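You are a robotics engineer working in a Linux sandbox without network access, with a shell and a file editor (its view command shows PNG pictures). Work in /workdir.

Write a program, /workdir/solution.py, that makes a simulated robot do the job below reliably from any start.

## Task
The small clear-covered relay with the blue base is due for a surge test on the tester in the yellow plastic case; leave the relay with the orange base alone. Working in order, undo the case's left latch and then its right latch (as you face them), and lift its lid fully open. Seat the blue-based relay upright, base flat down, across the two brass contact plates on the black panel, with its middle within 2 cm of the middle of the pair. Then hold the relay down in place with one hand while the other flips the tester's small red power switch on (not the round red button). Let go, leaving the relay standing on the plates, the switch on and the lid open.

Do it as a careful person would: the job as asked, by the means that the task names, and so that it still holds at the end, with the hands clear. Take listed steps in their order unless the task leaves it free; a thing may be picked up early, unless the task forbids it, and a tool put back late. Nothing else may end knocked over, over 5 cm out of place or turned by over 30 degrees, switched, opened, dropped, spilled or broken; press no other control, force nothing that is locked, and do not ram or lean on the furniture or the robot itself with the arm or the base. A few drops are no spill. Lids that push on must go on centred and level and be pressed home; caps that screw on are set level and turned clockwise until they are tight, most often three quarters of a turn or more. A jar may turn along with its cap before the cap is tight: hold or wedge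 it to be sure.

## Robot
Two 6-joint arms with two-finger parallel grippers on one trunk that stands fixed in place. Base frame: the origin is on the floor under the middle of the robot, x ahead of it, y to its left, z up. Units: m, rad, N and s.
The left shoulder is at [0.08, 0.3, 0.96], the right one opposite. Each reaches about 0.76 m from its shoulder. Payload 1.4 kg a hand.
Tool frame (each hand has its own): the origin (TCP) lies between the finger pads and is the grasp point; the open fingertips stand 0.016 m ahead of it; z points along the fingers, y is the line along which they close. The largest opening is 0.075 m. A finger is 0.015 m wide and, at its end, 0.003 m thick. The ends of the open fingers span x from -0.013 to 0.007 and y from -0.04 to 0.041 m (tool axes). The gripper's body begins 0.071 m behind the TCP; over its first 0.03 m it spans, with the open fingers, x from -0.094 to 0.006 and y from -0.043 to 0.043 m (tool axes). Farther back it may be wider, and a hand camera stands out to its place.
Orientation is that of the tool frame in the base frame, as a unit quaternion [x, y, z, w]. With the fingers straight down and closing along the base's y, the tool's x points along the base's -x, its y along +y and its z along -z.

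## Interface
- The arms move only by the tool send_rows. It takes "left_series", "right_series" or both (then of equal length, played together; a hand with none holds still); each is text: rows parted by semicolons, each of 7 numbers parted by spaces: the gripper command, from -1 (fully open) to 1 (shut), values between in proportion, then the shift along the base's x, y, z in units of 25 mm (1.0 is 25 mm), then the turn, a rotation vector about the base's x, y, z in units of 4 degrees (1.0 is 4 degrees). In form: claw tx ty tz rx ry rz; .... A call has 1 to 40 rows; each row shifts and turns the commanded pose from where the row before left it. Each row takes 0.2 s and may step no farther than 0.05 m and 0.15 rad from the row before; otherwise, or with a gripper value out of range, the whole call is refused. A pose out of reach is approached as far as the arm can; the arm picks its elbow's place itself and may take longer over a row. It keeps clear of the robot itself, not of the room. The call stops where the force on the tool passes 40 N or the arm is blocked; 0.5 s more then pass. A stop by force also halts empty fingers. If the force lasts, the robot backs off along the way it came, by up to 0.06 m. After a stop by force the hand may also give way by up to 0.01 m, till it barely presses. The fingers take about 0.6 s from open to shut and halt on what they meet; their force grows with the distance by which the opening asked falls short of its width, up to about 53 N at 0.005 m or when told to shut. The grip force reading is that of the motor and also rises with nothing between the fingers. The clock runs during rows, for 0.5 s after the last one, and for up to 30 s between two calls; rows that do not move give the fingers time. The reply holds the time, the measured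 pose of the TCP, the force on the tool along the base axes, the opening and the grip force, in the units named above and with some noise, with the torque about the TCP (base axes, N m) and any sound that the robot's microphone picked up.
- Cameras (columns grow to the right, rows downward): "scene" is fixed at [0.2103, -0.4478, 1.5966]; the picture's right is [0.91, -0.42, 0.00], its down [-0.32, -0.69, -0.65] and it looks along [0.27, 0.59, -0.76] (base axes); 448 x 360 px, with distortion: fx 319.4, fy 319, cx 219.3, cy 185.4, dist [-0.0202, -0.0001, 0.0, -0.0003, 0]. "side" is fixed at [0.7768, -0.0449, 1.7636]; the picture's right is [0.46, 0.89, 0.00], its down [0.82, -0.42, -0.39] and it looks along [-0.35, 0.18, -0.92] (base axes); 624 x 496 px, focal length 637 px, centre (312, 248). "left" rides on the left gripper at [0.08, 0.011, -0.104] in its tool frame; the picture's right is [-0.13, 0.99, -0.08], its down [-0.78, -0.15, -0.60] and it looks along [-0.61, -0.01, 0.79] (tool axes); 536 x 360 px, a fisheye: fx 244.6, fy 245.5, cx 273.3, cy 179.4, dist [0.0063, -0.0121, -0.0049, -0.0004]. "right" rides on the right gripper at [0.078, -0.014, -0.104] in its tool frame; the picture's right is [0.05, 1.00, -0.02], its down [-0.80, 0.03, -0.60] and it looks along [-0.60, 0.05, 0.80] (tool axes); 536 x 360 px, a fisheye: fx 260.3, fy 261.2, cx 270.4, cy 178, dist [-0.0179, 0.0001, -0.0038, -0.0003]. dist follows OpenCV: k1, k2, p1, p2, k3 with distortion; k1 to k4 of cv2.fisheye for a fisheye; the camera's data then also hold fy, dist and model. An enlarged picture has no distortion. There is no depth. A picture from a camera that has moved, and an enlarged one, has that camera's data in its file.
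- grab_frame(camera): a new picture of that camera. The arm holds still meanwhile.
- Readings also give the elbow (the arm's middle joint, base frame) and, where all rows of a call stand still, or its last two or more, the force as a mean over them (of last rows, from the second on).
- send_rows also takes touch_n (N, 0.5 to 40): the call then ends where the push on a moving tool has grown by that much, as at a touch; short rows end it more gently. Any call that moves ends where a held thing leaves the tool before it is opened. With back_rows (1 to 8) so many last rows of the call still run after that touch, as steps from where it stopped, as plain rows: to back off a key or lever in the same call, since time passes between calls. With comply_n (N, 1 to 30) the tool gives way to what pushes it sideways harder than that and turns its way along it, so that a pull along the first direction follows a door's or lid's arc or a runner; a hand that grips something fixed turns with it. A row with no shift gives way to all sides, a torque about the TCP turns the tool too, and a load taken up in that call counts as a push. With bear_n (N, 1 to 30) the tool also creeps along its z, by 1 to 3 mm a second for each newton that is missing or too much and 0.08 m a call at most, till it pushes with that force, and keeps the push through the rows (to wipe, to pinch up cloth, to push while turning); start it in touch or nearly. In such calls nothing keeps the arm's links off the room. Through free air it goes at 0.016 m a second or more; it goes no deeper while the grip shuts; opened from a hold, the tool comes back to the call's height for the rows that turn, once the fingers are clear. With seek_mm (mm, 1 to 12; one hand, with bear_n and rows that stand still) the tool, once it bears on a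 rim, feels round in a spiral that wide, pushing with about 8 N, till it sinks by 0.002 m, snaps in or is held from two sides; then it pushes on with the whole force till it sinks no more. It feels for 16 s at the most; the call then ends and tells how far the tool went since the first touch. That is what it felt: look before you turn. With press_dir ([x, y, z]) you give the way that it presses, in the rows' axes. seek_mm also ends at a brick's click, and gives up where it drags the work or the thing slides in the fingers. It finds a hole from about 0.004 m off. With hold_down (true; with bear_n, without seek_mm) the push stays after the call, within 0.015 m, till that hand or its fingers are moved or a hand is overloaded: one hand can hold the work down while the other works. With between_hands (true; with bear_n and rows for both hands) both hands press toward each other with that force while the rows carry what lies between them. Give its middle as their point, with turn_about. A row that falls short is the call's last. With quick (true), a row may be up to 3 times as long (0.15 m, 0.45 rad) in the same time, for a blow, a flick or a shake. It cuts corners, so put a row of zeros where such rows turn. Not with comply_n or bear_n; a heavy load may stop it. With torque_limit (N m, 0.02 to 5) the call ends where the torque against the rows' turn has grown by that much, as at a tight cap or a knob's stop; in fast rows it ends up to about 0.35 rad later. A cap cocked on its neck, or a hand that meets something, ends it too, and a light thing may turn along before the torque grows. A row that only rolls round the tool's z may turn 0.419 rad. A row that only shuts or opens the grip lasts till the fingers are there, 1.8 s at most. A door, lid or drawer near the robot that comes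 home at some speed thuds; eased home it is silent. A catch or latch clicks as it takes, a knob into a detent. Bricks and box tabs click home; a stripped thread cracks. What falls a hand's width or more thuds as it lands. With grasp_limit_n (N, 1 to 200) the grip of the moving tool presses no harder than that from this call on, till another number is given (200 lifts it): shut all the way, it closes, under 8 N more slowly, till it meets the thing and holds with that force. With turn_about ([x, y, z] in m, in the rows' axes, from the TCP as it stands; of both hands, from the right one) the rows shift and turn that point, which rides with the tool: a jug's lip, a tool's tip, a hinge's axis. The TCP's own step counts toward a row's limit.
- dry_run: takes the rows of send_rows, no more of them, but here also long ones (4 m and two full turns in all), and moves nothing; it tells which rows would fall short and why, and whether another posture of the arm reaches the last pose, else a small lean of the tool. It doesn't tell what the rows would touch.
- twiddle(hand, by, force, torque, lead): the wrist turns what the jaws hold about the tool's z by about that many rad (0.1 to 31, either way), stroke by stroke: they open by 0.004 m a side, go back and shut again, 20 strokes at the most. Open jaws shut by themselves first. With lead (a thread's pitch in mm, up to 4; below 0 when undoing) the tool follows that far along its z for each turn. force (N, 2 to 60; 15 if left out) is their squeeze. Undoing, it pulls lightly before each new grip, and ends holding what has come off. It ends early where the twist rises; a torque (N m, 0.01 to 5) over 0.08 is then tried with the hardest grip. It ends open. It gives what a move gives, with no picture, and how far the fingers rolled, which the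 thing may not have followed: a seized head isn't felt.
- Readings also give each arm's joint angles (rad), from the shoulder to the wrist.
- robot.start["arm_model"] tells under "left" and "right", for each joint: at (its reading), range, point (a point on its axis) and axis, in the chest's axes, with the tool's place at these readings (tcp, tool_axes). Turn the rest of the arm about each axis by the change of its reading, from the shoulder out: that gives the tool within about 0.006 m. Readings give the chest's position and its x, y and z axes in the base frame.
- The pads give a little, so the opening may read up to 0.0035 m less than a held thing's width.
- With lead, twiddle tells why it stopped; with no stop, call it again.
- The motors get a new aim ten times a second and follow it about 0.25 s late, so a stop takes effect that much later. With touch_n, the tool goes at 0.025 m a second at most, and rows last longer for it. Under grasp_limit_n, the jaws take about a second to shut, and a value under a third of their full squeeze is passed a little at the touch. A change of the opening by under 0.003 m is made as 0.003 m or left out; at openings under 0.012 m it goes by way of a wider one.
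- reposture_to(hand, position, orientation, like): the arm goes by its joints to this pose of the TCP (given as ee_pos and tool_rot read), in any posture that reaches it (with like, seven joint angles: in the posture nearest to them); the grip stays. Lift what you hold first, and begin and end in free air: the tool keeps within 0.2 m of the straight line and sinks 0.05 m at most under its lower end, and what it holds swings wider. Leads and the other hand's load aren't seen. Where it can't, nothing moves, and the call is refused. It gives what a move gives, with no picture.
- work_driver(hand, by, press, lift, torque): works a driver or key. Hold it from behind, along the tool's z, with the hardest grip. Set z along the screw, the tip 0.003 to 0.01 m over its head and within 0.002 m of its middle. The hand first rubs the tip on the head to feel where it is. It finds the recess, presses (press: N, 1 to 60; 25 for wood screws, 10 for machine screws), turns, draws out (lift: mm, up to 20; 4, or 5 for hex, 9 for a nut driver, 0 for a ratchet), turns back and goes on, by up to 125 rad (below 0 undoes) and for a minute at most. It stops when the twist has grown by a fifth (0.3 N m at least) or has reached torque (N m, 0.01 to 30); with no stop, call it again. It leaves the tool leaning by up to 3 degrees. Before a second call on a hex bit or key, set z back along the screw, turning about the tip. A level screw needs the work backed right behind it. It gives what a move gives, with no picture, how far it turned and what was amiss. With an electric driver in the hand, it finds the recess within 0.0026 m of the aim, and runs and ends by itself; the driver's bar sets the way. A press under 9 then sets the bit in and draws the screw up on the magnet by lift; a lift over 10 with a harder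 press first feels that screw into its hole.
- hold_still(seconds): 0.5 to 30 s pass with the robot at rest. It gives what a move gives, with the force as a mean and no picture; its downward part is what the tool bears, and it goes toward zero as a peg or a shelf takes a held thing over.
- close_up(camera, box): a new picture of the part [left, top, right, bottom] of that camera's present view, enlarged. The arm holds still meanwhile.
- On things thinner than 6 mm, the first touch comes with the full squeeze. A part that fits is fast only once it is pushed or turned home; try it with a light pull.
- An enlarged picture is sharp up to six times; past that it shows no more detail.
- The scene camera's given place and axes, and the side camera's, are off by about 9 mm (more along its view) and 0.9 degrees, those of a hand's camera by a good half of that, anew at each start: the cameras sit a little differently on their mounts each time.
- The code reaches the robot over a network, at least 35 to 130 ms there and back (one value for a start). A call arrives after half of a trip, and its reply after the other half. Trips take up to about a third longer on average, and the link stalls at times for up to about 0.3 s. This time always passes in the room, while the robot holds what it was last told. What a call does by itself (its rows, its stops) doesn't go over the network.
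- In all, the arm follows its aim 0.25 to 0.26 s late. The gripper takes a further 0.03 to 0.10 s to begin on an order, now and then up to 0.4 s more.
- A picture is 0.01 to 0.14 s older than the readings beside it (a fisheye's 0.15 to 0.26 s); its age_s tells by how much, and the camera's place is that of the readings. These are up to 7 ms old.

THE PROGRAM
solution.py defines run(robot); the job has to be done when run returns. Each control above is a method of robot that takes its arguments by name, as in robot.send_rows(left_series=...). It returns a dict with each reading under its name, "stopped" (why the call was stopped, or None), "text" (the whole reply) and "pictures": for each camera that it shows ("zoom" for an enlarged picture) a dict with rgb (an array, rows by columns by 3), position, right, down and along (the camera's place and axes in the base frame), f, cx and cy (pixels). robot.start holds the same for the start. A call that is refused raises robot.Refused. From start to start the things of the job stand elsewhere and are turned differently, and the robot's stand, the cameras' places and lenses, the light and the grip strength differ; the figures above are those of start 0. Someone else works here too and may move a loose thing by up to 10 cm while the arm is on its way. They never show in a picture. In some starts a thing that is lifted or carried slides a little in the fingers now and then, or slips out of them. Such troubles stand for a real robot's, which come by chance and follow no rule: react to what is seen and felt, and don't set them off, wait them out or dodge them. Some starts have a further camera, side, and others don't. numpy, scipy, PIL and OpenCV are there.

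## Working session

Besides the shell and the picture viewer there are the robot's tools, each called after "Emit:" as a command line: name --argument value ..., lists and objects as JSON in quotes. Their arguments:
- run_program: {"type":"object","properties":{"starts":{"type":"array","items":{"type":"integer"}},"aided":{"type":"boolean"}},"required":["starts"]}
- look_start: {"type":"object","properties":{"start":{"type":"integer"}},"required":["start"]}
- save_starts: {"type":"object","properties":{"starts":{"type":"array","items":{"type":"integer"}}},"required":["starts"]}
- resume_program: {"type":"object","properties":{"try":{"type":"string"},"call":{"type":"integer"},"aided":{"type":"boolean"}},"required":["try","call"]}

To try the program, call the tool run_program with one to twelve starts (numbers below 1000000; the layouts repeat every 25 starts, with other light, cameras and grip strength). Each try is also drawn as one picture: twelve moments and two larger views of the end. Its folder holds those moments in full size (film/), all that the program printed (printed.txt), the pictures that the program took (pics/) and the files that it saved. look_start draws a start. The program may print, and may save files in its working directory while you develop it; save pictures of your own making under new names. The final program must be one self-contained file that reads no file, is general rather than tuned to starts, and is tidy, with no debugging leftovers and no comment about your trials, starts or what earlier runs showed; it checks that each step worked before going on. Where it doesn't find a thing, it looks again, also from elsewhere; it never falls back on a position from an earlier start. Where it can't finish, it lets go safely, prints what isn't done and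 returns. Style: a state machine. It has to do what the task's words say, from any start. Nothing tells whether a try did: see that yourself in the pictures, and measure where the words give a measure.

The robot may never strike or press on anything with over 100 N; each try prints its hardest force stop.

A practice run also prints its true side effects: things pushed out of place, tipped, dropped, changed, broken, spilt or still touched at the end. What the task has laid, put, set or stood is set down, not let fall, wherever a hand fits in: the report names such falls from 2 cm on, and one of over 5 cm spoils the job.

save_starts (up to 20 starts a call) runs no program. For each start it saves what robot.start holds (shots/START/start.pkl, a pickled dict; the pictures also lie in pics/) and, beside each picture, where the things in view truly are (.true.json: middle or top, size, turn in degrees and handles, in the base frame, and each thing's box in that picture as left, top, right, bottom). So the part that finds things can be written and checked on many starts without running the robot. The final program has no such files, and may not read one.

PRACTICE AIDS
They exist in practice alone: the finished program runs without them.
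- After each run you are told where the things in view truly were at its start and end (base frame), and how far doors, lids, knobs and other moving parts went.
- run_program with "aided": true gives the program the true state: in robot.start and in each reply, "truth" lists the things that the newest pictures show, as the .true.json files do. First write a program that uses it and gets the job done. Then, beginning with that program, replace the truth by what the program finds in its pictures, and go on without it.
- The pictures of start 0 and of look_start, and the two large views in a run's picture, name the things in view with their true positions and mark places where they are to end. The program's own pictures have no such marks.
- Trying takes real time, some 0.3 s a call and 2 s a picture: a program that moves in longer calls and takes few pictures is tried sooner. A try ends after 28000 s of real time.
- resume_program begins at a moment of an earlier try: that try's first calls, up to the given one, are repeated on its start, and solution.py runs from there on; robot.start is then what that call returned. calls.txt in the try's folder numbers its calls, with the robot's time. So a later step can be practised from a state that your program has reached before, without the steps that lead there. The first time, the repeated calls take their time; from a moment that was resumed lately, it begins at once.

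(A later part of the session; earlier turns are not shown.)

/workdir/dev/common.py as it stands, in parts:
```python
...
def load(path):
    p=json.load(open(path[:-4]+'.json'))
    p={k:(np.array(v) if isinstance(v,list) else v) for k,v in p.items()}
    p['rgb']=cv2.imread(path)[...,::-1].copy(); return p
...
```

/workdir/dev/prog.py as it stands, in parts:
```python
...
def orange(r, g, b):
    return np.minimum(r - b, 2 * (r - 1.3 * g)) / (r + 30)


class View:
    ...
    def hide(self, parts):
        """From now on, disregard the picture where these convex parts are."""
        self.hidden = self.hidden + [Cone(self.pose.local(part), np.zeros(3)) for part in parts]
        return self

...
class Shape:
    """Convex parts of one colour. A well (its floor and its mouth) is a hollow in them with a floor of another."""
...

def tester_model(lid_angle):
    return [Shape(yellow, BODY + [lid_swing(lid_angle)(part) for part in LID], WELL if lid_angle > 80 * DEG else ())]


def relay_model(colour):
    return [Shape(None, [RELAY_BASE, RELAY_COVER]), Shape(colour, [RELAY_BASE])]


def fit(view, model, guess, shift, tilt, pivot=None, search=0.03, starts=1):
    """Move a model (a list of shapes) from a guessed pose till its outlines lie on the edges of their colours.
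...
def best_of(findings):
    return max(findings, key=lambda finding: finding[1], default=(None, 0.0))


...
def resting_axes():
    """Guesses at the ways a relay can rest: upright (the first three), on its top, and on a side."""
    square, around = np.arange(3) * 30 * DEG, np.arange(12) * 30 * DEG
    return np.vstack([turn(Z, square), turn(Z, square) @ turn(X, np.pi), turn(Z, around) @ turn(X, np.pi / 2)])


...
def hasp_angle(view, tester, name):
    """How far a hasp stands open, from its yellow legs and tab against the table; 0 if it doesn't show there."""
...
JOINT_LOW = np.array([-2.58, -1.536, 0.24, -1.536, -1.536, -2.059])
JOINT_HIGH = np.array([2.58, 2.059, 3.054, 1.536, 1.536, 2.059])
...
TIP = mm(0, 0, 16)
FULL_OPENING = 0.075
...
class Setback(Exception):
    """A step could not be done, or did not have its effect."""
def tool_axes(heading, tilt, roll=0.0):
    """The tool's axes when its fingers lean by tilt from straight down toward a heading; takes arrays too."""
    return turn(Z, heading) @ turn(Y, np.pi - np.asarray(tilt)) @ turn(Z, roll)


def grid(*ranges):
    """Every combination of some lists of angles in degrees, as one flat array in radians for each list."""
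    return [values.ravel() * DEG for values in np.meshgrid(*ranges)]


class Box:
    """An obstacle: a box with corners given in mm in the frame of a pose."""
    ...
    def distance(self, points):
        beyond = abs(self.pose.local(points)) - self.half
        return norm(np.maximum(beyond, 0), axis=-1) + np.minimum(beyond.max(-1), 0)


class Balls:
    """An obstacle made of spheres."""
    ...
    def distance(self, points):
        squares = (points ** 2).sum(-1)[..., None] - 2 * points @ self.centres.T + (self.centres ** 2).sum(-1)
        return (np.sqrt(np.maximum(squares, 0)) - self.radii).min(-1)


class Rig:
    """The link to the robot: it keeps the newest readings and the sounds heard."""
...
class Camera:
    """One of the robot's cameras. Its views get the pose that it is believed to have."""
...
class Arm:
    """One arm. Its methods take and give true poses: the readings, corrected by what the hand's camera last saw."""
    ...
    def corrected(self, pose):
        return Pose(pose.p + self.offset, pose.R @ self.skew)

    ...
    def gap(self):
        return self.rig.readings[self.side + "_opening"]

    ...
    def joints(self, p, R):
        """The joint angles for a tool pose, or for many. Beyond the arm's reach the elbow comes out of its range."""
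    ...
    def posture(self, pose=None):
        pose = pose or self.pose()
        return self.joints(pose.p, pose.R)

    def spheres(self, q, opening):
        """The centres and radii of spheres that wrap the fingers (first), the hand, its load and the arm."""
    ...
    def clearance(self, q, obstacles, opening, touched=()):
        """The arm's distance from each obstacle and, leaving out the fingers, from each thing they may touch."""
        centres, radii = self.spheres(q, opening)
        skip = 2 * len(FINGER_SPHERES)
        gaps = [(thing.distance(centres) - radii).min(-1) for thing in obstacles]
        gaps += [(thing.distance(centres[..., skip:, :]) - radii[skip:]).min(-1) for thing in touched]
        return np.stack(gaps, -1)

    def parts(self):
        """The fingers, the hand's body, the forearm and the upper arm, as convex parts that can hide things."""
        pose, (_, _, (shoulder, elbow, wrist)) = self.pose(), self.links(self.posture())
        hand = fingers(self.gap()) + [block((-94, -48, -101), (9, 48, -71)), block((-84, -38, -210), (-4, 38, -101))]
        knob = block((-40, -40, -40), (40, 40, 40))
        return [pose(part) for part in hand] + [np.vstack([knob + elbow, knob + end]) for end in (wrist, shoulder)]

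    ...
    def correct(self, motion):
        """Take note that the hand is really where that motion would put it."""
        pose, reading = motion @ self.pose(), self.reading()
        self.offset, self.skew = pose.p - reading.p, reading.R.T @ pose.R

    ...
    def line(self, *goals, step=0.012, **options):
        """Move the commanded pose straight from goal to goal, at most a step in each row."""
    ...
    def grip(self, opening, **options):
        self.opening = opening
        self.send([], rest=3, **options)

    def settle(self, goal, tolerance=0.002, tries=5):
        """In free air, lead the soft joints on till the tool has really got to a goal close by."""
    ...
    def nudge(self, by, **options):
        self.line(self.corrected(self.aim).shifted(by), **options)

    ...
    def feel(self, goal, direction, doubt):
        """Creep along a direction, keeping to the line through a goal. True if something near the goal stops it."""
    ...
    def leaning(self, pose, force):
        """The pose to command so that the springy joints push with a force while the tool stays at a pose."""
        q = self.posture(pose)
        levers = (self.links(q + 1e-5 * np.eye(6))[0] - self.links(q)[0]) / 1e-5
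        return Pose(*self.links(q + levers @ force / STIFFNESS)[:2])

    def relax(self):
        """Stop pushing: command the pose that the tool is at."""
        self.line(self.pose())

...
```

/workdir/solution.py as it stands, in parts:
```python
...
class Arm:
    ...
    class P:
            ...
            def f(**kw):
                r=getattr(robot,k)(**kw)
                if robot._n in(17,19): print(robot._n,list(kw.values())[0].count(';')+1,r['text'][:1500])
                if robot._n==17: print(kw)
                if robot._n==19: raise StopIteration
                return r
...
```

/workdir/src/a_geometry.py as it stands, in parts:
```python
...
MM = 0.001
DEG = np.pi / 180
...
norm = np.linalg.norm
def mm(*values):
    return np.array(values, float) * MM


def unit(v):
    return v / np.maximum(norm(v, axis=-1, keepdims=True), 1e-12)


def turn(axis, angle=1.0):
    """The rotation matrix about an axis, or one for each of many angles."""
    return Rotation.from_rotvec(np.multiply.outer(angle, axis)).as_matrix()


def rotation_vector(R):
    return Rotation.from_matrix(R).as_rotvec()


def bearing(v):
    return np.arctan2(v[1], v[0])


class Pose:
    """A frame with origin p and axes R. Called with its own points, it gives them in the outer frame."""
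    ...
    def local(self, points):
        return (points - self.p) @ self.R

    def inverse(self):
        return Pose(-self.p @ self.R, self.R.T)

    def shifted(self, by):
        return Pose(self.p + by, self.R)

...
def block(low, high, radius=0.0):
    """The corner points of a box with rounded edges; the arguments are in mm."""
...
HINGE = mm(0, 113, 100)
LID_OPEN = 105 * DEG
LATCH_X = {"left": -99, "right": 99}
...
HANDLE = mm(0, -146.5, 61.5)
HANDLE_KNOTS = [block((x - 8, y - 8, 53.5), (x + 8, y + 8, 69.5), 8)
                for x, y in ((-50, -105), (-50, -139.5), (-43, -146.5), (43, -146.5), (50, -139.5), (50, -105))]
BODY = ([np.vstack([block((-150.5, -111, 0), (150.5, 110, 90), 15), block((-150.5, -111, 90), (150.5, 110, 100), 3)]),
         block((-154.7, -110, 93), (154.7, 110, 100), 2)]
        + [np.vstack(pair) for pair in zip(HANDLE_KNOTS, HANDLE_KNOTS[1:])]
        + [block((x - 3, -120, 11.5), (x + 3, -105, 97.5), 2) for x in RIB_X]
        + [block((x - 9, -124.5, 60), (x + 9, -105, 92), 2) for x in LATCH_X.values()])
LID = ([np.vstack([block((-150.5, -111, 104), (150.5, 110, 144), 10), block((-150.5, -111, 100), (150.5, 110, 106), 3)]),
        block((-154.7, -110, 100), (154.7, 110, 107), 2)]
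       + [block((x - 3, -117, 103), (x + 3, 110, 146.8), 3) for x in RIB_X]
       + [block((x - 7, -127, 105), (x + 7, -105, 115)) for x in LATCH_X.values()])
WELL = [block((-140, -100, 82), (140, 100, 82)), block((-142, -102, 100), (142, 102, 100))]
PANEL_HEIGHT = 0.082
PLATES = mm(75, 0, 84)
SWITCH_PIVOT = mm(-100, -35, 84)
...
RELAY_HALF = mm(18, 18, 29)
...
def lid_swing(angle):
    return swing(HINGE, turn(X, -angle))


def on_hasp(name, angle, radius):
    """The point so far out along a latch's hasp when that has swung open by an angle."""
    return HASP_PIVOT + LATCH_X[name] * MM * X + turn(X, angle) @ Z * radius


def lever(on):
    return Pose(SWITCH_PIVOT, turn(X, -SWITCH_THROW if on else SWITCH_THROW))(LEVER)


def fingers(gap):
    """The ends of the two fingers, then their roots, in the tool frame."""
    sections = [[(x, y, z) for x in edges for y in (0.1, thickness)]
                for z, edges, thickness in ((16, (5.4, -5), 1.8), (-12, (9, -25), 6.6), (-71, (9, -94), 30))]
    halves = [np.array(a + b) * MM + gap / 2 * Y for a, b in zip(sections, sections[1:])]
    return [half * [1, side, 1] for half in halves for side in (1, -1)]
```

View /workdir/dev/v/s.png

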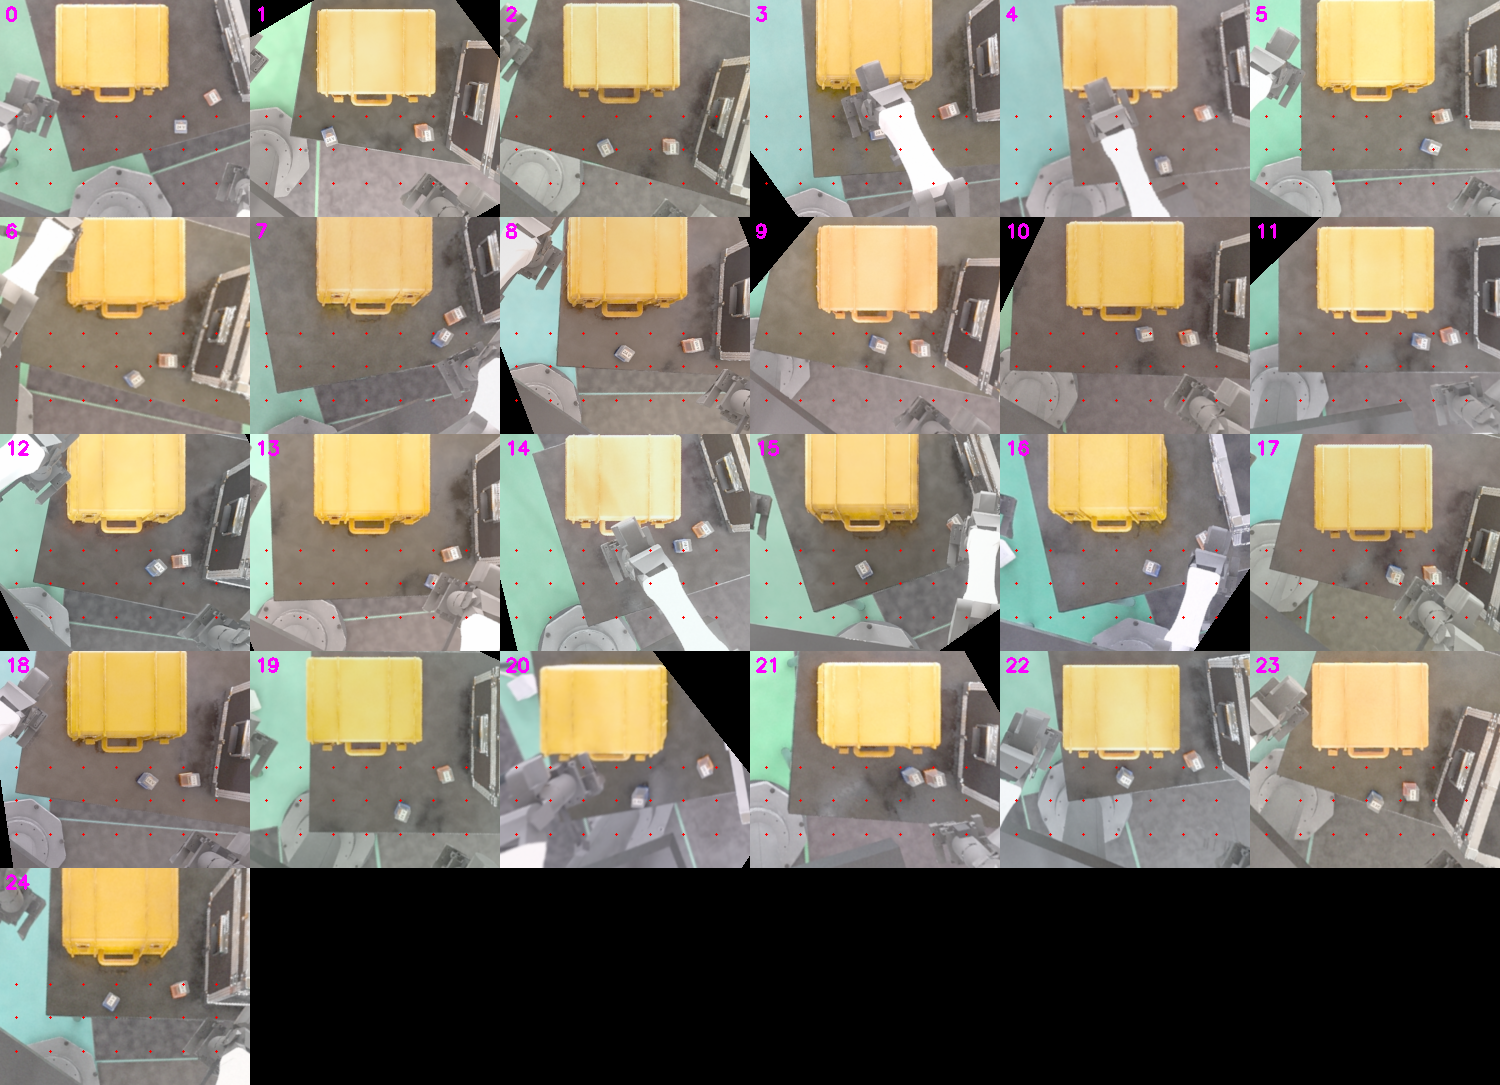

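```bash
cd /workdir && python3 - <<'E'
p='src/b_sight.py'; s=open(p).read()
old=s[s.index('def tester_model(lid_angle):'):s.index('def relay_model')]
new='''def tester_model(lid_angle):
    lid = [lid_swing(lid_angle)(part) for part in LID]
    seam = np.vstack([SEAM, lid_swing(lid_angle)(SEAM)])
    return [Shape(yellow, BODY + lid + [seam], WELL) if lid_angle > 80 * DEG else Shape(yellow, BODY + lid)]


'''
s=s.replace(old,new)
s+='''

def lever_is_on(view, tester):
    """Whether the switch's red lever fits the picture better leaning back than leaning forward."""
    off, on = (fit(view, [Shape(red, [lever(state)])], tester, 0.001, 0)[1] for state in (False, True))
    return on > max(off, 0.3)
'''
open(p,'w').write(s)
p='src/a_geometry.py'; s=open(p).read()
s=s.replace('WELL = [','SEAM = block((-150, 102, 96), (150, 110, 104))\nWELL = [')
open(p,'w').write(s)
E
cat > src/d_scene.py <<'E'


# ------------------------------------------------------------------------------------------------------- scene

TESTER_SUPPORT, RELAY_SUPPORT, FINGER_SUPPORT = 0.5, 0.38, 0.25
LEAST_SLACK = np.array([0.05, 0.05, 0.3, 0.05, 0.05, 0.03])
EASY_SLACK = np.array([0.2, 0.2, 0.7, 0.3, 0.3, 0.15])
FORECOURT = mm(80, -250, 20)


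class Scene:
    """The arms and cameras, what they have seen of the things on the table, and safe ways among those things.

    The tester's pose is the reference: every camera is lined up with it before its picture is used.
    """

    def __init__(self, robot):
        self.rig = Rig(robot)
        self.left, self.right = self.arms = [Arm(self.rig, side) for side in ("left", "right")]
        self.cameras = [Camera(self.rig, name) for name in ("side", "scene") if name in robot.start["pictures"]]
        self.lookouts = []
        self.tester, self.relay, self.orange = None, None, None
        self.lid = 0.0
        self.random, self.variety = np.random.default_rng(0), 0.0

    def other(self, arm):
        return self.right if arm is self.left else self.left

    def back(self):
        """The heading from the tester's front to its back."""
        return bearing(self.tester.R[:, 1])

    def obstacles(self, arm, ignored=()):
        """What an arm has to keep off, by name. The table to the right of the job's things counts as taken."""
        other, tester = self.other(arm), self.tester
        centres, radii = other.spheres(other.posture(), other.opening)
        things = {"arm": Balls(centres, radii + 0.02),
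                  "trunk": Box(Pose(self.rig.readings["chest position"]), (-130, -500, -200), (130, 500, -70)),
                  "shoulder": Box(Pose(arm.foot), (-70, -70, -70), (70, 70, 60))}
        if tester:
            relays = {name: pose for name, pose in (("relay", self.relay), ("orange", self.orange)) if pose}
            right_end = max([tester.local(pose.p)[0] / MM + 50 for pose in relays.values()] + [170])
            things.update({name: Box(pose, -RELAY_HALF / MM, RELAY_HALF / MM) for name, pose in relays.items()},
                          table=Box(tester, (-2000, -2000, -200), (2000, 2000, 0)),
                          body=Box(tester, (-155, -122, 0), (155, 115, 100)),
                          front=Box(tester, (-115, -155, 0), (115, -110, 70)),
                          lid=Box(tester @ lid_swing(self.lid), (-155, -117, 100), (155, 115, 147)),
                          switch=Box(tester, (-108, -46, 84), (-92, -24, 107)),
                          beside=Box(tester, (210, -150, 0), (800, 400, 280)),
                          beyond=Box(tester, (right_end, -360, 0), (800, -150, 280)))
        return {name: thing for name, thing in things.items() if name not in ignored}

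    def strain(self, arm, p, R, opening, touched=(), ignored=()):
        """What it costs an arm to take each of many poses: more near its limits or a thing, and infinite beyond."""
        q, things = arm.joints(p, R), self.obstacles(arm, ignored)
        slack = np.minimum(q - JOINT_LOW, JOINT_HIGH - q)
        able = (slack > LEAST_SLACK).all(-1)
        cost = np.where(able, 3 * np.maximum(EASY_SLACK - slack, 0).sum(-1), np.inf)
        if able.any():
            touched = [things.pop(name) for name in touched if name in things]
            room = arm.clearance(q[able], things.values(), opening, touched)
            cost[able] += np.where(room.min(-1) > 0.003, 40 * np.maximum(0.025 - room, 0).sum(-1), np.inf)
        return cost + self.variety * self.random.random(len(cost))

    def travel(self, arm, goal, opening=None, **options):
        things = list(self.obstacles(arm).values())
        if self.tester:
            things.append(Box(self.tester, (-2000, -2000, -200), (2000, 2000, 2 * RELAY_HALF[2] / MM)))
        arm.travel(goal, things, opening, **options)

    def park(self, arm):
        """Draw an arm back over its shoulder, out of the way of the other arm and of the cameras."""
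        heading = bearing(self.tester.p - arm.foot) if self.tester else arm.posture()[0]
        heading = np.clip(heading, *((-0.5, 1.5) if arm is self.left else (-1.5, 0.5)))
        home = Pose(arm.foot + turn(Z, heading) @ [0.25, 0, 0.13], tool_axes(heading, 25 * DEG))
        if norm(home.p - arm.pose().p) > 0.06:
            self.travel(arm, home)

    def turn_camera_on(self, arm, point, distance, opening=FULL_OPENING):
        """Bring a hand's camera to where it looks past the fingertips at a point, from about that distance."""
        swerve, tilt, farther = grid(range(-45, 46, 15), range(-10, 61, 10), range(15))
        R = tool_axes(bearing(point - arm.foot) + swerve, tilt)
        extra = 0.025 * farther / DEG
        p = point + R @ unit(arm.mount.p) * (distance - norm(arm.mount.p) + extra)[:, None]
        cost = self.strain(arm, p, R, opening) + abs(swerve) + abs(tilt - 10 * DEG) + 5 * extra
        if np.isinf(cost.min()):
            raise Setback(f"the {arm.side} hand has no place to look from")
        self.travel(arm, Pose(p[cost.argmin()], R[cost.argmin()]), opening)

    def masked(self, view):
        return view.hide(self.left.parts() + self.right.parts())

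    def calibrate(self, arm):
        """Find how the camera sits on a hand from its fingertips, seen against the yellow tester."""
        middle = self.tester(mm(0, 0, 120))
        self.turn_camera_on(arm, middle, 0.3, np.interp(arm.distance(middle), (0.7, 1.0), (FULL_OPENING, 0.04)))
        view = arm.view()
        view.pose = arm.mount
        pose, support = fit(view, [Shape(not_yellow, fingers(arm.gap())[:2])], Pose(), 0.008, 0.005, search=0.1, starts=3)
        if support < FINGER_SUPPORT:
            raise Setback(f"the {arm.side} fingertips don't show against the tester")
        arm.mount = pose.inverse() @ arm.mount

    def register(self, arm):
        """Find where a hand really is from its picture of the tester. Gives that picture."""
        view = self.masked(arm.view())
        pose, support = fit(view, tester_model(self.lid), self.tester, 0.02, 0.05, arm.pose().p, search=0.1, starts=6)
        motion = self.tester @ pose.inverse()
        if support < TESTER_SUPPORT or norm(motion(arm.pose().p) - arm.pose().p) > 0.06:
            raise Setback(f"the {arm.side} hand doesn't see the tester where it was")
        arm.correct(motion)
        view.pose = motion @ view.pose
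        return view

    def find_tester(self):
        """Find the shut tester with the fixed cameras or, failing that, by looking round with the hands."""
        findings = [(camera, *find_tester(self.masked(camera.view()))) for camera in self.cameras]
        findings = [(camera, pose) for camera, pose, support in findings if support > TESTER_SUPPORT]
        self.tester = findings[0][1] if findings else self.look_round()
        self.lookouts = [camera for camera, _ in findings]
        for camera, pose in findings:
            camera.whole.pose = self.tester @ pose.inverse() @ camera.whole.pose

    def look_round(self):
        for heading in (0, 0.6, -0.6, 1.2, -1.2):
            arm = self.left if heading >= 0 else self.right
            self.travel(arm, Pose(arm.foot + turn(Z, heading) @ [0.33, 0, 0.17], tool_axes(heading, 20 * DEG)))
            pose, support = find_tester(self.masked(arm.view()))
            if support > 0.6 * TESTER_SUPPORT:
                return pose
        raise Setback("the tester isn't in sight")

    def track_tester(self):
        """Look whether the tester still stands where it stood, and follow it if it doesn't."""
        for eye in self.lookouts + self.arms:
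            if eye in self.arms:
                self.turn_camera_on(eye, self.tester(mm(0, 0, 100)), 0.42)
            view = self.masked(eye.view())
            for spread, starts in ((0.01, 1), (0.07, 25)):
                pose, support = fit(view, tester_model(self.lid), self.tester, spread * (X + Y), 3 * spread * Z,
                                    search=0.05, starts=starts)
                if support > TESTER_SUPPORT + 0.1 * (starts == 1):
                    if norm(pose(HANDLE) - self.tester(HANDLE)) + norm(pose(HINGE) - self.tester(HINGE)) > 0.012:
                        self.tester = pose
                    return
        raise Setback("the tester isn't in sight")

    def spot(self, view, colour):
        """The relay with a base of that colour, on the panel or on the table, if a view shows it."""
        tester, findings = self.tester, []
        ways = resting_axes() if colour is blue else resting_axes()[:3]
        view.hide([(tester @ lid_swing(self.lid))(LID[0])])
        if self.lid and colour is blue:
            findings.append(find_relay(view, colour, tester, PANEL_HEIGHT, lambda p: all(abs(p[:2]) < (0.14, 0.1)), ways))
        view.hide([tester(BODY[0]), tester(np.vstack(HANDLE_KNOTS))])
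        findings.append(find_relay(view, colour, tester, 0, lambda p: norm(p - mm(50, -120, 0)) < 0.38, ways))
        pose, support = best_of(findings)
        return pose if support > RELAY_SUPPORT else None

    def search(self, colour, thorough):
        """Look for a relay with the fixed cameras and the nearer hand; if thorough, with both hands and farther round."""
        places = [FORECOURT] + [mm(0, 0, 100)] * bool(self.lid)
        looks = [(camera, place) for camera in self.lookouts for place in places]
        places += [mm(x, y, 20) for x, y in ((-100, -250), (200, -200), (80, -350), (-220, -80))] * thorough
        hands = sorted(self.arms, key=lambda arm: arm.distance(self.tester(FORECOURT)))[:1 + thorough]
        looks += [(arm, place) for arm in hands for place in places]
        if self.variety:
            looks.sort(key=lambda look: look[0] is not hands[0])
        for eye, place in looks:
            if eye in self.arms:
                self.park(self.other(eye))
                self.turn_camera_on(eye, self.tester(place), 0.3)
            view = eye.view() if eye in self.arms else eye.view(self.tester(place), 0.24)
            found = self.spot(self.masked(view), colour)
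            if found:
                return found
        return None
E
cat > src/e_job.py <<'E'


# --------------------------------------------------------------------------------------------------------- job

class State(enum.Enum):
    SURVEY = "finding the tester and the relays"
    LEFT_LATCH = "undoing the left latch"
    RIGHT_LATCH = "undoing the right latch"
    OPEN_LID = "opening the lid"
    SEAT_RELAY = "seating the relay on the plates"
    SWITCH_ON = "switching on while the relay is held down"
    PUT_BACK = "putting the tester back in its place"
    CHECK = "checking the result"
    MAKE_ROOM = "setting the relay aside"
    BRING_NEAR = "sliding the tester within reach"
    DONE = "done"


STEPS = list(State)[:8]
MOST_VISITS = 7

HARDEST_GRIP, RELAY_GRIP, HOLD_DOWN_FORCE = 200, 25, 7
RELAY_OPENING = 0.056
RELAY_SPHERES = np.array([(x, y, z) for x in (-10, 10) for y in (-10, 10) for z in (-19, 0, 19)]) * MM
SEAT_TOLERANCE = 0.012
# How far from its shoulder an arm still works with ease at the open lid, the plates and the switch.
LID_REACH, SEAT_REACH, HOLD_REACH, HOLD_ACROSS_REACH, FLIP_REACH = 0.68, 0.665, 0.735, 0.5, 0.71


def cheapest(costs):
    """From an array of costs for each arm: the arm and the index of the least; None and None if all are infinite."""
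    arm = min(costs, key=lambda key: costs[key].min())
    return (arm, costs[arm].argmin()) if np.isfinite(costs[arm].min()) else (None, None)


def stand_off(p, R):
    """Where the hand waits before it closes in on a relay."""
    return p - 0.045 * R[..., 2] + 0.03 * Z, R


class Job:
    """The state machine. A state's method does one step, checks it, and gives the next state or raises Setback."""

    def __init__(self, robot):
        self.scene = Scene(robot)
        self.done = set()
        self.home = None

    def run(self):
        state, visits = State.SURVEY, collections.Counter()
        while state is not State.DONE and visits[state] < MOST_VISITS:
            self.scene.variety = 0.2 * visits[state]
            visits[state] += 1
            try:
                self.clear_hands()
                if state is not State.SURVEY:
                    self.scene.track_tester()
                state = getattr(self, state.name.lower())()
            except Setback as setback:
                print(f"Setback in {state.value}: {setback}.")
                self.let_go()
        if state is not State.DONE:
            self.give_up()

    def after(self, *finished):
        """Note steps as done. Gives the first step that isn't."""
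        self.done.update(finished)
        return next((step for step in STEPS if step not in self.done), State.DONE)

    def clear_hands(self):
        for arm in self.scene.arms:
            self.scene.park(arm)

    def let_go(self):
        """Stop pushing, release what is pinched and draw the fingers off it."""
        for arm in self.scene.arms:
            try:
                arm.relax()
                if len(arm.load) and arm.gap() > 0.02:
                    arm.feel(arm.pose().shifted(-0.2 * Z), -Z, 0.2)
                arm.load = arm.load[:0]
                if arm.gap() > arm.opening + 0.005:
                    arm.grip(min(arm.gap() + 0.02, FULL_OPENING))
                if arm.distance(arm.pose().p) > 0.3:
                    arm.nudge(0.015 * Z - 0.035 * arm.pose().R[:, 2])
            except Setback as setback:
                print(f"Setback in letting go: {setback}.")

    def give_up(self):
        try:
            self.clear_hands()
            self.put_back()
            self.clear_hands()
        except Setback:
            self.let_go()
        print("Not done: " + "; ".join(step.value for step in STEPS if step not in self.done) + ".")

    # The states.

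    def survey(self):
        scene = self.scene
        scene.find_tester()
        for arm in scene.arms:
            scene.calibrate(arm)
            if arm.distance(scene.tester.p) < 0.8:
                scene.register(arm)
            scene.park(arm)
        scene.orange, scene.relay = scene.search(orange, False), scene.search(blue, True)
        if not scene.relay:
            raise Setback("the relay with the blue base isn't in sight")
        return self.after(State.SURVEY)

    def left_latch(self):
        return self.undo_latch("left", State.LEFT_LATCH)

    def right_latch(self):
        return self.undo_latch("right", State.RIGHT_LATCH)

    def undo_latch(self, name, step):
        """Slip the shut fingertips in behind the hasp, prise it off its keeper by opening them, and sweep it down."""
        scene, tester, x = self.scene, self.scene.tester, LATCH_X[name]
        swerve, first, last, roll = grid((-10, 0, 10), range(20, 46, 5), range(25, 51, 5), (-90, 90))
        R = tool_axes(scene.back() + swerve, first, roll)
        way = [(tester(mm(x, y, z)) - R @ TIP, R) for y, z in ((-150, 165), (-125, 128))]
        for angle in range(20, 181, 20):
            R = tool_axes(scene.back() + swerve, first + (last - first) * angle / 180, roll)
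            on_leg = on_hasp(name, angle * DEG, np.interp(angle, (20, 60), (0.05, 0.038)))
            way.append((tester(on_leg) - R @ (TIP - 0.012 * X), R))

        def plan(ignored):
            return cheapest({arm: np.mean([scene.strain(arm, p, R, 0, ("body", "front", "lid"), ignored) for p, R in way], 0)
                             + abs(swerve) + abs(first - 25 * DEG) + 0.3 * abs(last - 45 * DEG) for arm in scene.arms})

        arm, choice = plan(())
        if not arm:
            return State.MAKE_ROOM if plan(("relay",))[0] else State.BRING_NEAR
        above, ready, *sweep = (Pose(p[choice], R[choice]) for p, R in way)
        scene.travel(arm, above, 0)
        if hasp_angle(scene.register(arm), tester, name) < 25 * DEG:
            arm.reach(ready)
            arm.nudge(tester.R @ mm(0, 25, -2), step=0.004)
            for _ in range(4):
                arm.line(arm.leaning(Pose(arm.pose().p, ready.R), tester.R @ [0, 4, -12]), step=0.004)
                if tester.local(arm.pose()(TIP))[2] < 0.118:
                    break
            arm.grip(0.012, grasp_limit_n=HARDEST_GRIP)
            arm.opening = 0
            arm.relax()
        arm.line(*sweep, step=0.01)
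        arm.line(arm.pose().shifted(tester.R @ mm(0, -10, 0) - 0.02 * arm.pose().R[:, 2]), above.shifted(-0.01 * tester.R[:, 1]))
        if hasp_angle(scene.register(arm), tester, name) < 100 * DEG:
            raise Setback("the hasp doesn't hang open")
        return self.after(step)

    def open_lid(self):
        """Pinch a keeper on the lid's front and lead it round the hinge."""
        scene, tester = self.scene, self.scene.tester
        side, swerve, first, last, end = grid((-1, 1), range(-15, 16, 5), (55, 60, 65), range(50, 91, 10), (94, 98, 102, 106))
        keeper = mm(0, -126, 113) + np.outer(np.sign(side), mm(LATCH_X["right"], 0, 0))
        R = tool_axes(scene.back() + swerve, first)
        before = tester(keeper + mm(0, -55, 20)), R
        arc = [(tester(HINGE + np.einsum("nij,nj->ni", turn(X, -share * end), keeper - HINGE)),
                tool_axes(scene.back() + swerve, first + share ** 2 * (last - first))) for share in np.linspace(0, 1, 21)]
        arm, choice = cheapest({
            arm: scene.strain(arm, *before, 0.04) + 3 * abs(swerve) + abs(first - 60 * DEG) + 0.5 * last - 3 * end
            + np.max([scene.strain(arm, p, R, 0.04, ("body",), ("lid",)) for p, R in arc[::5]], 0) for arm in scene.arms})
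        if not arm:
            return State.BRING_NEAR
        before, *arc = (Pose(p[choice], R[choice]) for p, R in [before] + arc)
        scene.travel(arm, before, 0.04)
        scene.register(arm)
        arm.reach(arc[0].shifted(-0.006 * tester.R[:, 1]))
        arm.nudge(0.007 * tester.R[:, 1])
        arm.grip(0, grasp_limit_n=HARDEST_GRIP)
        if not 0.009 < arm.gap() < 0.02:
            raise Setback("the fingers missed the lid's keeper")
        arm.line(*arc[1:])
        if arm.gap() < 0.009:
            raise Setback("the lid slipped from the fingers")
        arm.grip(0.04)
        arm.nudge(0.03 * Z - 0.04 * arm.pose().R[:, 2])
        scene.lid = LID_OPEN
        return self.after(State.OPEN_LID)

    def seat_relay(self):
        scene = self.scene
        self.find_relay()
        seat = scene.tester(PLATES + RELAY_HALF * Z)
        if not self.move_relay([seat], np.eye(3)):
            return State.BRING_NEAR if min(arm.distance(seat) for arm in scene.arms) > SEAT_REACH else State.MAKE_ROOM
        if not self.seated():
            raise Setback("the relay doesn't stand in the middle of the plates")
        return self.after(State.SEAT_RELAY)

    def switch_on(self):
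        """Press the relay down with one hand's fingertips while the other's push the lever over."""
        scene, tester = self.scene, self.scene.tester
        if not self.hands_for_switching(tester, 0.012):
            return State.BRING_NEAR
        holder, flipper = self.hands_for_switching(tester, 0.012)
        before_lever, push = self.poise_at_switch(flipper)
        above_relay = self.hold_down(holder)
        if not above_relay:
            self.done.discard(State.SEAT_RELAY)
            return State.SEAT_RELAY
        for _ in range(3):
            self.flip(flipper, push)
            flipper.line(flipper.pose().shifted(-0.015 * push.R[:, 2]), before_lever)
            scene.register(flipper)
            if lever_is_on(scene.masked(flipper.view(tester(SWITCH_PIVOT), 0.05)), tester):
                holder.relax()
                holder.line(above_relay)
                return self.after(State.SWITCH_ON)
        raise Setback("the lever doesn't go over")

    def put_back(self):
        if self.home and norm(self.home.p - self.scene.tester.p) > 0.02:
            self.slide_tester(self.home(HANDLE) - self.scene.tester(HANDLE))
            return State.PUT_BACK
        return self.after(State.PUT_BACK)

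    def check(self):
        scene = self.scene
        arm = min(scene.arms, key=lambda arm: arm.distance(scene.tester(PLATES)))
        scene.turn_camera_on(arm, scene.tester(PLATES), 0.26)
        scene.register(arm)
        scene.relay = scene.spot(scene.masked(arm.view(scene.tester(PLATES), 0.11)), blue)
        scene.park(arm)
        if not self.seated(0.017):
            self.done -= {State.SEAT_RELAY, State.PUT_BACK}
            return State.SEAT_RELAY
        return self.after(State.CHECK)

    def make_room(self):
        """Stand the relay on a free spot before the tester; one that lies on its top goes by way of its side."""
        scene = self.scene
        self.find_relay()
        spots = [scene.tester(mm(x, -245, 0)) for x in (-30, 0, 30)]
        spots = [spot for spot in spots if not scene.orange or norm(spot - scene.orange.p) > 0.075]
        if not (self.move_relay([spot + RELAY_HALF[2] * Z for spot in spots], np.eye(3))
                or self.move_relay([spot + RELAY_HALF[0] * Z for spot in spots], turn(X, np.pi / 2))):
            raise Setback("no hand can get at the relay")
        return self.after()

    def bring_near(self):
        """Slide the tester by as little as brings the rest of the job within reach, keeping it off the relays."""
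        scene, tester = self.scene, self.scene.tester
        relays = [pose.p for pose in (scene.relay, scene.orange) if pose and tester.local(pose.p)[2] < PANEL_HEIGHT]
        footprint = [scene.obstacles(scene.left)[name] for name in ("body", "front")]

        def serves(shift):
            moved = tester.shifted(shift)
            needs = ((State.OPEN_LID, mm(-99, 140, 0), LID_REACH), (State.SEAT_RELAY, PLATES, SEAT_REACH))
            return (self.hands_for_switching(moved, 0)
                    and all(step in self.done or min(arm.distance(moved(point)) for arm in scene.arms) < reach - 0.01
                            for step, point, reach in needs)
                    and all(box.distance(np.linspace(p - 0.3 * shift, p - shift, 8)).min() > 0.035
                            for box in footprint for p in relays))

        shifts = sorted((mm(x, y, 0) for x in range(-80, 21, 10) for y in range(-200, -19, 10)),
                        key=lambda shift: norm(shift * [1.5, 1, 0]))
        shift = next((tester.R @ shift for shift in shifts if serves(tester.R @ shift)), None)
        if shift is None:
            raise Setback("the tester can't be brought within reach")
        self.home = self.home or tester
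        self.slide_tester(shift)
        return self.after()

    # The relay.

    def find_relay(self):
        self.scene.relay = self.scene.relay or self.scene.search(blue, True)
        self.clear_hands()
        if not self.scene.relay:
            raise Setback("the relay with the blue base isn't in sight")

    def seated(self, tolerance=SEAT_TOLERANCE):
        relay = self.scene.relay
        return relay and relay.R[2, 2] > 0.9 and norm((relay.p - self.scene.tester(PLATES))[:2]) < tolerance

    def plan_move(self, middles, axes, poised=None):
        """The easiest way to take the relay and put it at one of some places: an arm, its pose here and there."""
        scene, plans = self.scene, []
        heading, tilt, roll = grid((0, 90, 180, 270), range(0, 181, 5), (0, 180))
        held_R = tool_axes(heading, tilt, roll)
        held_p = mm(0, 0, 12) - 0.004 * held_R[..., 2]
        p, R = scene.relay(held_p), scene.relay.R @ held_R
        goal_R = np.tile(turn(Z, scene.back() + np.arange(0, 360, 10) * DEG) @ axes, (len(middles), 1, 1))
        goal_p = np.repeat(middles, 36, 0)

        def strain(arm, p, R):
            return (scene.strain(arm, p, R, RELAY_OPENING, ("body",), ("relay",))
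                    + scene.strain(arm, *stand_off(p, R), RELAY_OPENING, (), ("relay",)))

        for arm in scene.arms:
            costs = strain(arm, p, R)
            if poised:
                costs += 0.5 * (np.minimum(norm(rotation_vector(R @ arm.pose().R.T), axis=1) / 0.2, 1) if arm is poised else 2)
            for i in np.flatnonzero(np.isfinite(costs)):
                there_p, there_R = goal_p + goal_R @ held_p[i], goal_R @ held_R[i]
                cost = costs[i] + strain(arm, there_p, there_R)
                j = cost.argmin()
                plans.append(((arm, Pose(p[i], R[i]), Pose(there_p[j], there_R[j])), -cost[j]))
        plan, merit = best_of(plans)
        return plan if np.isfinite(merit) else None

    def move_relay(self, middles, axes):
        """Take the relay, set it down at one of some places and look at it there. False if no arm can do that."""
        scene, arm = self.scene, None
        for _ in range(5):
            plan = self.plan_move(middles, axes, arm)
            if not plan:
                return False
            poised, (arm, take, put) = arm, plan
            waiting = Pose(*stand_off(take.p, take.R))
            if arm is poised and norm((waiting @ arm.mount).p - (arm.pose() @ arm.mount).p) + norm(waiting.p - arm.pose().p) < 0.06:
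                break
            scene.park(scene.other(arm))
            scene.travel(arm, waiting, RELAY_OPENING)
            self.look_at_relay(arm)
        else:
            raise Setback("the relay doesn't stay where it is seen")
        held = take.inverse() @ scene.relay
        arm.reach(take.shifted(0.5 * (waiting.p - take.p)), tolerance=0.004)
        arm.nudge(0.5 * (take.p - waiting.p))
        arm.settle(take)
        scene.relay = None
        arm.grip(0, grasp_limit_n=RELAY_GRIP)
        if not 0.027 < arm.gap() < 0.039:
            raise Setback("the fingers missed the relay")
        arm.load = np.c_[held(RELAY_SPHERES), [0.012] * len(RELAY_SPHERES)]
        arm.nudge(0.04 * Z)
        scene.travel(arm, put.shifted(0.035 * Z), speed=0.6)
        if scene.tester.local(put.p)[2] > PANEL_HEIGHT:
            scene.register(arm)
        arm.settle(put.shifted(0.035 * Z), tolerance=0.004)
        if arm.gap() < 0.02:
            raise Setback("the relay slipped from the fingers")
        if not arm.feel(put, -Z, 0.02):
            raise Setback("nothing takes the relay's weight")
        arm.load = arm.load[:0]
        arm.grip(RELAY_OPENING)
        arm.nudge(stand_off(put.p, put.R)[0] - put.p)
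        scene.relay = put @ held
        self.look_at_relay(arm)
        return True

    def look_at_relay(self, arm):
        """Find the relay anew from close by. It is forgotten if it isn't there."""
        scene, expected = self.scene, self.scene.relay
        scene.relay = None
        if scene.tester.local(expected.p)[2] > PANEL_HEIGHT:
            scene.register(arm)
        for radius in (0.07, 0.25):
            view = scene.masked(arm.view(expected.p, radius))
            hidden, found = view.hidden, scene.spot(view, blue)
            if found:
                break
        else:
            raise Setback("the relay isn't where it was")
        view.hidden = hidden
        found, _ = fit(view, relay_model(blue), found, 0.015, (0.03, 0.03, 0.1))
        floor = PLATES[2] if scene.tester.local(found.p)[2] > PANEL_HEIGHT else 0
        level = Rotation.align_vectors(Z, found.R @ np.round(found.R[2]))[0].as_matrix() @ found.R
        scene.relay = Pose([*found.p[:2], scene.tester.p[2] + floor + abs(level[2]) @ RELAY_HALF], level)
        arm.correct(scene.relay @ found.inverse())

    # The switch.

    def hands_for_switching(self, tester, leeway):
        """The arms that hold the relay and flip the switch with the tester at a pose; None if they don't reach."""
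        scene = self.scene
        for holder, reach in ((scene.right, HOLD_REACH), (scene.left, HOLD_ACROSS_REACH)):
            if (holder.distance(tester(PLATES)) < reach + leeway
                    and scene.other(holder).distance(tester(SWITCH_PIVOT)) < FLIP_REACH + leeway):
                return holder, scene.other(holder)
        return None

    def poise_at_switch(self, arm):
        """Bring the shut fingers before the lever. Gives that pose, and the one in which they touch the lever."""
        scene, tester = self.scene, self.scene.tester
        swerve, tilt = grid(range(-45, 46, 5), range(35, 76, 5))
        R = tool_axes(scene.back() + swerve, tilt)
        way = [tester(mm(-100, y, z)) - R @ TIP for y, z in ((-75, 135), (-46, 99), (-30, 99))]
        cost = sum(scene.strain(arm, p, R, 0, ("body", "switch")) for p in way) + 2 * abs(swerve) + abs(tilt - 50 * DEG)
        if np.isinf(cost.min()):
            raise Setback("the hand can't get at the switch")
        before, push = (Pose(p[cost.argmin()], R[cost.argmin()]) for p in way[:2])
        scene.travel(arm, before, 0)
        scene.register(arm)
        return before, push

    def hold_down(self, arm):
        """Press on the relay's top. Gives the pose that the hand came from, or None if the relay isn't seated."""
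        scene = self.scene
        swerve, tilt, roll = grid(range(-30, 31, 10), range(0, 81, 5), (-90, -45, 0, 45, 90))
        R = tool_axes(bearing(scene.relay.p - arm.foot) + swerve, tilt, roll)
        from_top = abs(R[:, 2, :2]) @ mm(5, 2)[:, None] * Z - R @ TIP
        cost = sum(scene.strain(arm, scene.relay(RELAY_HALF * Z) + from_top + lift * Z, R, 0, ("relay",)) for lift in (0, 0.035))
        cost += abs(swerve) + abs(tilt - 20 * DEG) + 0.3 * abs(roll)
        if np.isinf(cost.min()):
            raise Setback("the hand can't get over the relay")
        on_top = Pose(from_top[cost.argmin()], R[cost.argmin()])
        above = on_top.shifted(scene.relay(RELAY_HALF * Z) + 0.035 * Z)
        scene.travel(arm, above, 0)
        self.look_at_relay(arm)
        if not self.seated(0.015):
            return None
        on_top = on_top.shifted(scene.relay(RELAY_HALF * Z))
        arm.settle(on_top.shifted(0.03 * Z), tolerance=0.003)
        if not arm.feel(on_top, -Z, 0.008):
            raise Setback("the fingertips missed the relay's top")
        arm.line(arm.leaning(arm.corrected(arm.aim), -HOLD_DOWN_FORCE * Z), step=0.005)
        if norm(arm.pose()(TIP) - on_top(TIP)) > 0.014:
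            raise Setback("the fingertips slid on the relay's top")
        return above

    def flip(self, arm, push):
        """Feel for the lever, then push harder and harder till it clicks or gives."""
        back, sounds = self.scene.tester.R[:, 1], self.scene.rig.sounds
        sounds.clear()
        arm.reach(push.shifted(-0.014 * back))
        if arm.feel(push, back, 0.007):
            touching = arm.corrected(arm.aim)
            for force in range(2, 23, 2):
                if "click" in " ".join(sounds) or (arm.pose().p - push.p) @ back > 0.012:
                    break
                arm.line(arm.leaning(touching, force * back))
        arm.relax()

    # The tester.

    def slide_tester(self, shift):
        """Pinch the carrying handle and draw it along the table by a shift."""
        scene, tester = self.scene, self.scene.tester
        swerve, tilt, roll = grid(range(-10, 11, 5), range(25, 71, 5), (-90, 90))
        R = tool_axes(scene.back() + swerve, tilt, roll)
        way = [tester(HANDLE) - away * R[..., 2] for away in (0.075, 0.004)]
        arm, choice = cheapest({
            arm: sum(scene.strain(arm, p, R, 0.034, ("front", "body")) for p in way) + 2 * abs(swerve) + abs(tilt - 40 * DEG)
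            + scene.strain(arm, way[1] + shift, R, 0.034, (), ("front", "body", "lid", "switch") + ("relay",) * bool(self.seated()))
            for arm in scene.arms})
        if not arm:
            raise Setback("no hand can get at the tester's handle")
        above, take = (Pose(p[choice], R[choice]) for p in way)
        scene.travel(arm, above, 0.034)
        scene.register(arm)
        arm.reach(take.shifted(-0.025 * take.R[:, 2]))
        arm.nudge(0.025 * take.R[:, 2])
        arm.grip(0, grasp_limit_n=HARDEST_GRIP)
        if not 0.011 < arm.gap() < 0.022:
            raise Setback("the fingers missed the handle")
        start, force = arm.pose(), 6 * unit(shift)
        for _ in range(40):
            miss = (start.p + shift - arm.pose().p) * [1, 1, 0]
            if norm(miss) < 0.006 or norm(force) > 30 or arm.gap() < 0.011:
                break
            on_way = Pose([*(arm.pose().p + unit(miss) * min(norm(miss), 0.02))[:2], start.p[2]], start.R)
            arm.line(arm.leaning(on_way, force - 3 * Z), step=0.006)
            force += 100 * (on_way.p - arm.pose().p) * [1, 1, 0]
        arm.relax()
        moved = (arm.pose().p - start.p) * [1, 1, 0]
        arm.grip(0.034)
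        arm.nudge(above.p - take.p)
        scene.tester = tester.shifted(moved)
        scene.park(arm)
        scene.track_tester()
        if scene.relay and tester.local(scene.relay.p)[2] > PANEL_HEIGHT:
            scene.relay = scene.tester @ tester.inverse() @ scene.relay


def run(robot):
    Job(robot).run()
E
cat > dev/wrap.py <<'E'


# ---- development wrapper (not part of the final program)
import pickle, time, traceback, sys
_LOG = open('log.txt', 'w'); _T = {}; _J = []; _V = []
np.set_printoptions(suppress=True, linewidth=200, precision=1)
def _log(*a): print(f'[{_J[0].scene.rig.robot._n if _J else 0}]', *a, file=_LOG, flush=True)
def _true_case():
    try:
        a, b = (np.array(_T[f'surge counter tester {k} latch']['pivot']) for k in ('left', 'right')); hp = np.array(_T['surge counter tester lid']['pivot'])
        y = hp - (a + b) / 2; y[2] = 0; x = unit(unit(b - a) + np.cross(unit(y), Z)); y = np.cross(Z, x)
        return Pose(hp - 0.113 * y - 0.1 * Z, np.c_[x, y, Z])
    except KeyError: return None
def _truth():
    C = _true_case(); s = ''
    if C:
        s = f'TRUE case {C.p*1000} {bearing(C.R[:,0])/DEG:.1f}'
        for k, t in _T.items():
            if 'volt' in k: s += f" {k[:3]} {C.local(np.array(t['centre']))*1000} yaw {(t['yaw']-bearing(C.R[:,0])/DEG)%90:.0f} tilt {t['tilt']}"
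            elif 'now' in t and 'black' not in k: s += f" {k.replace('surge counter tester ','')[:5]}={t['now']}"
    return s
def _loc(pose, tip=False):
    T = _J[0].scene.tester or Pose(); P = T.inverse() @ pose; z = P.R[:, 2]
    return f"{(P(TIP) if tip else P.p)*1000} h{bearing(z)/DEG-90:.0f} t{np.arccos(np.clip(-z[2],-1,1))/DEG:.0f} y{bearing(P.R[:,0])/DEG:.0f}"
def _wrap(owner, name, after):
    old = getattr(owner, name) if owner else globals()[name]
    def new(*a, **k):
        r = old(*a, **k); after(r, *a, **k); return r
    setattr(owner, name, new) if owner else globals().__setitem__(name, new)
def _call(r, rig, control, **kw):
    for t in r.get('truth', []) or []: _T[t['name']] = t
    if control == 'send_rows':
        side = 'left' if 'left_series' in kw else 'right'; arm = getattr(_J[0].scene, side)
        who = [f.name for f in traceback.extract_stack() if f.name not in ('new', '_call', 'send', 'line', 'run')][-2:]
        T = _J[0].scene.tester or Pose()
        _log('  ', side[0], '/'.join(who), kw[side + '_series'].count(';') + 1, 'tip', _loc(arm.pose(), True), 'F', np.array(r[side + '_force']) @ T.R, f'gap {arm.gap()*1000:.1f}', r.get('heard') or '', r['stopped'] or '')
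_wrap(Rig, 'call', _call)
def _view(v, cam, *a): v.n, v.name = cam.rig.robot._n, cam.name; _V.append(v); v.fits = []; v.truth = dict(_T); v.tester = _J[0].scene.tester; v.lid = _J[0].scene.lid
_wrap(Camera, 'view', _view)
def _fit(r, view, model, guess, *a, **k):
    who = sys._getframe(2).f_code.co_name
    if who not in ('find_relay', 'find_tester', '<listcomp>'):
        _log('   fit', who, view.name, f'{r[1]:.2f}', 'moved', (r[0].p - guess.p) * 1000, rotation_vector(r[0].R @ guess.R.T) / DEG)
        view.fits.append((who, (view.pose.p, view.pose.R), (r[0].p, r[0].R), r[1]))
_wrap(None, 'fit', _fit)
_wrap(None, 'find_tester', lambda r, v: _log('   find_tester', v.name, f'{r[1]:.2f}', r[0] and (r[0].p * 1000, round(bearing(r[0].R[:, 0]) / DEG, 1))))
def _fr(r, v, c, T, floor, *a):
    if r[0]: _log('   find_relay', v.name, c.__name__, f'{r[1]:.2f}', _loc(r[0])); v.fits.append((c.__name__, (v.pose.p, v.pose.R), (r[0].p, r[0].R), r[1]))
_wrap(None, 'find_relay', _fr)
_wrap(None, 'hasp_angle', lambda r, *a: _log('   hasp', round(r / DEG), _truth()))
_wrap(Job, 'look_at_relay', lambda r, j, arm: _log('   relay', _loc(j.scene.relay), _truth()))
_wrap(Arm, 'correct', lambda r, arm, m: _log('   corr', arm.side[0], (arm.pose().p - m.local(arm.pose().p)) * 1000, 'offset', arm.offset * 1000, 'skew', rotation_vector(arm.skew) / DEG))
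for _s in State:
    if _s is not State.DONE: _wrap(Job, _s.name.lower(), lambda r, j, s=_s: _log('==', s.name, '->', r.name, f'cpu {time.process_time():.0f} t {j.scene.rig.readings["t"]:.0f}', _truth()))
_let_go = Job.let_go
def _lg(j): _log('!! SETBACK', sys.exc_info()[1], _truth()); _J.append(1); assert len(_J) <= _MAXSET + 1, 'enough'; _let_go(j)
Job.let_go = _lg
_MAXSET = 99
def run(robot):
    job = Job(robot); _J.append(job)
    try: job.run()
    except AssertionError: print('aborted')
    finally:
        print('calls', robot._n, 'cpu', round(time.process_time()))
        pickle.dump([dict(n=v.n, name=v.name, pose=(v.pose.p, v.pose.R), fits=v.fits, truth=v.truth, lid=v.lid, tester=v.tester and (v.tester.p, v.tester.R), hidden=[c.normals for c in v.hidden]) for v in _V], open('views.pkl', 'wb'))
E
cat > dev/mk.sh <<'E'
# usage: mk.sh [max setbacks] : dev/prog.py = the program; solution.py = the program + logging wrapper
cd /workdir && cat src/[a-e]_*.py > dev/prog.py && sed "s/^_MAXSET = .*/_MAXSET = ${1:-99}/" dev/wrap.py | cat dev/prog.py - > solution.py && python3 -m py_compile solution.py
E
sh dev/mk.sh 0; python3 -c "import scipy,sys;print(scipy.__version__,sys.version)"; rm -rf __pycache__
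```

```text
1.16.1 3.13.15 (main, Aug  5 2026, 12:25:43) [GCC 15.3.0]
```

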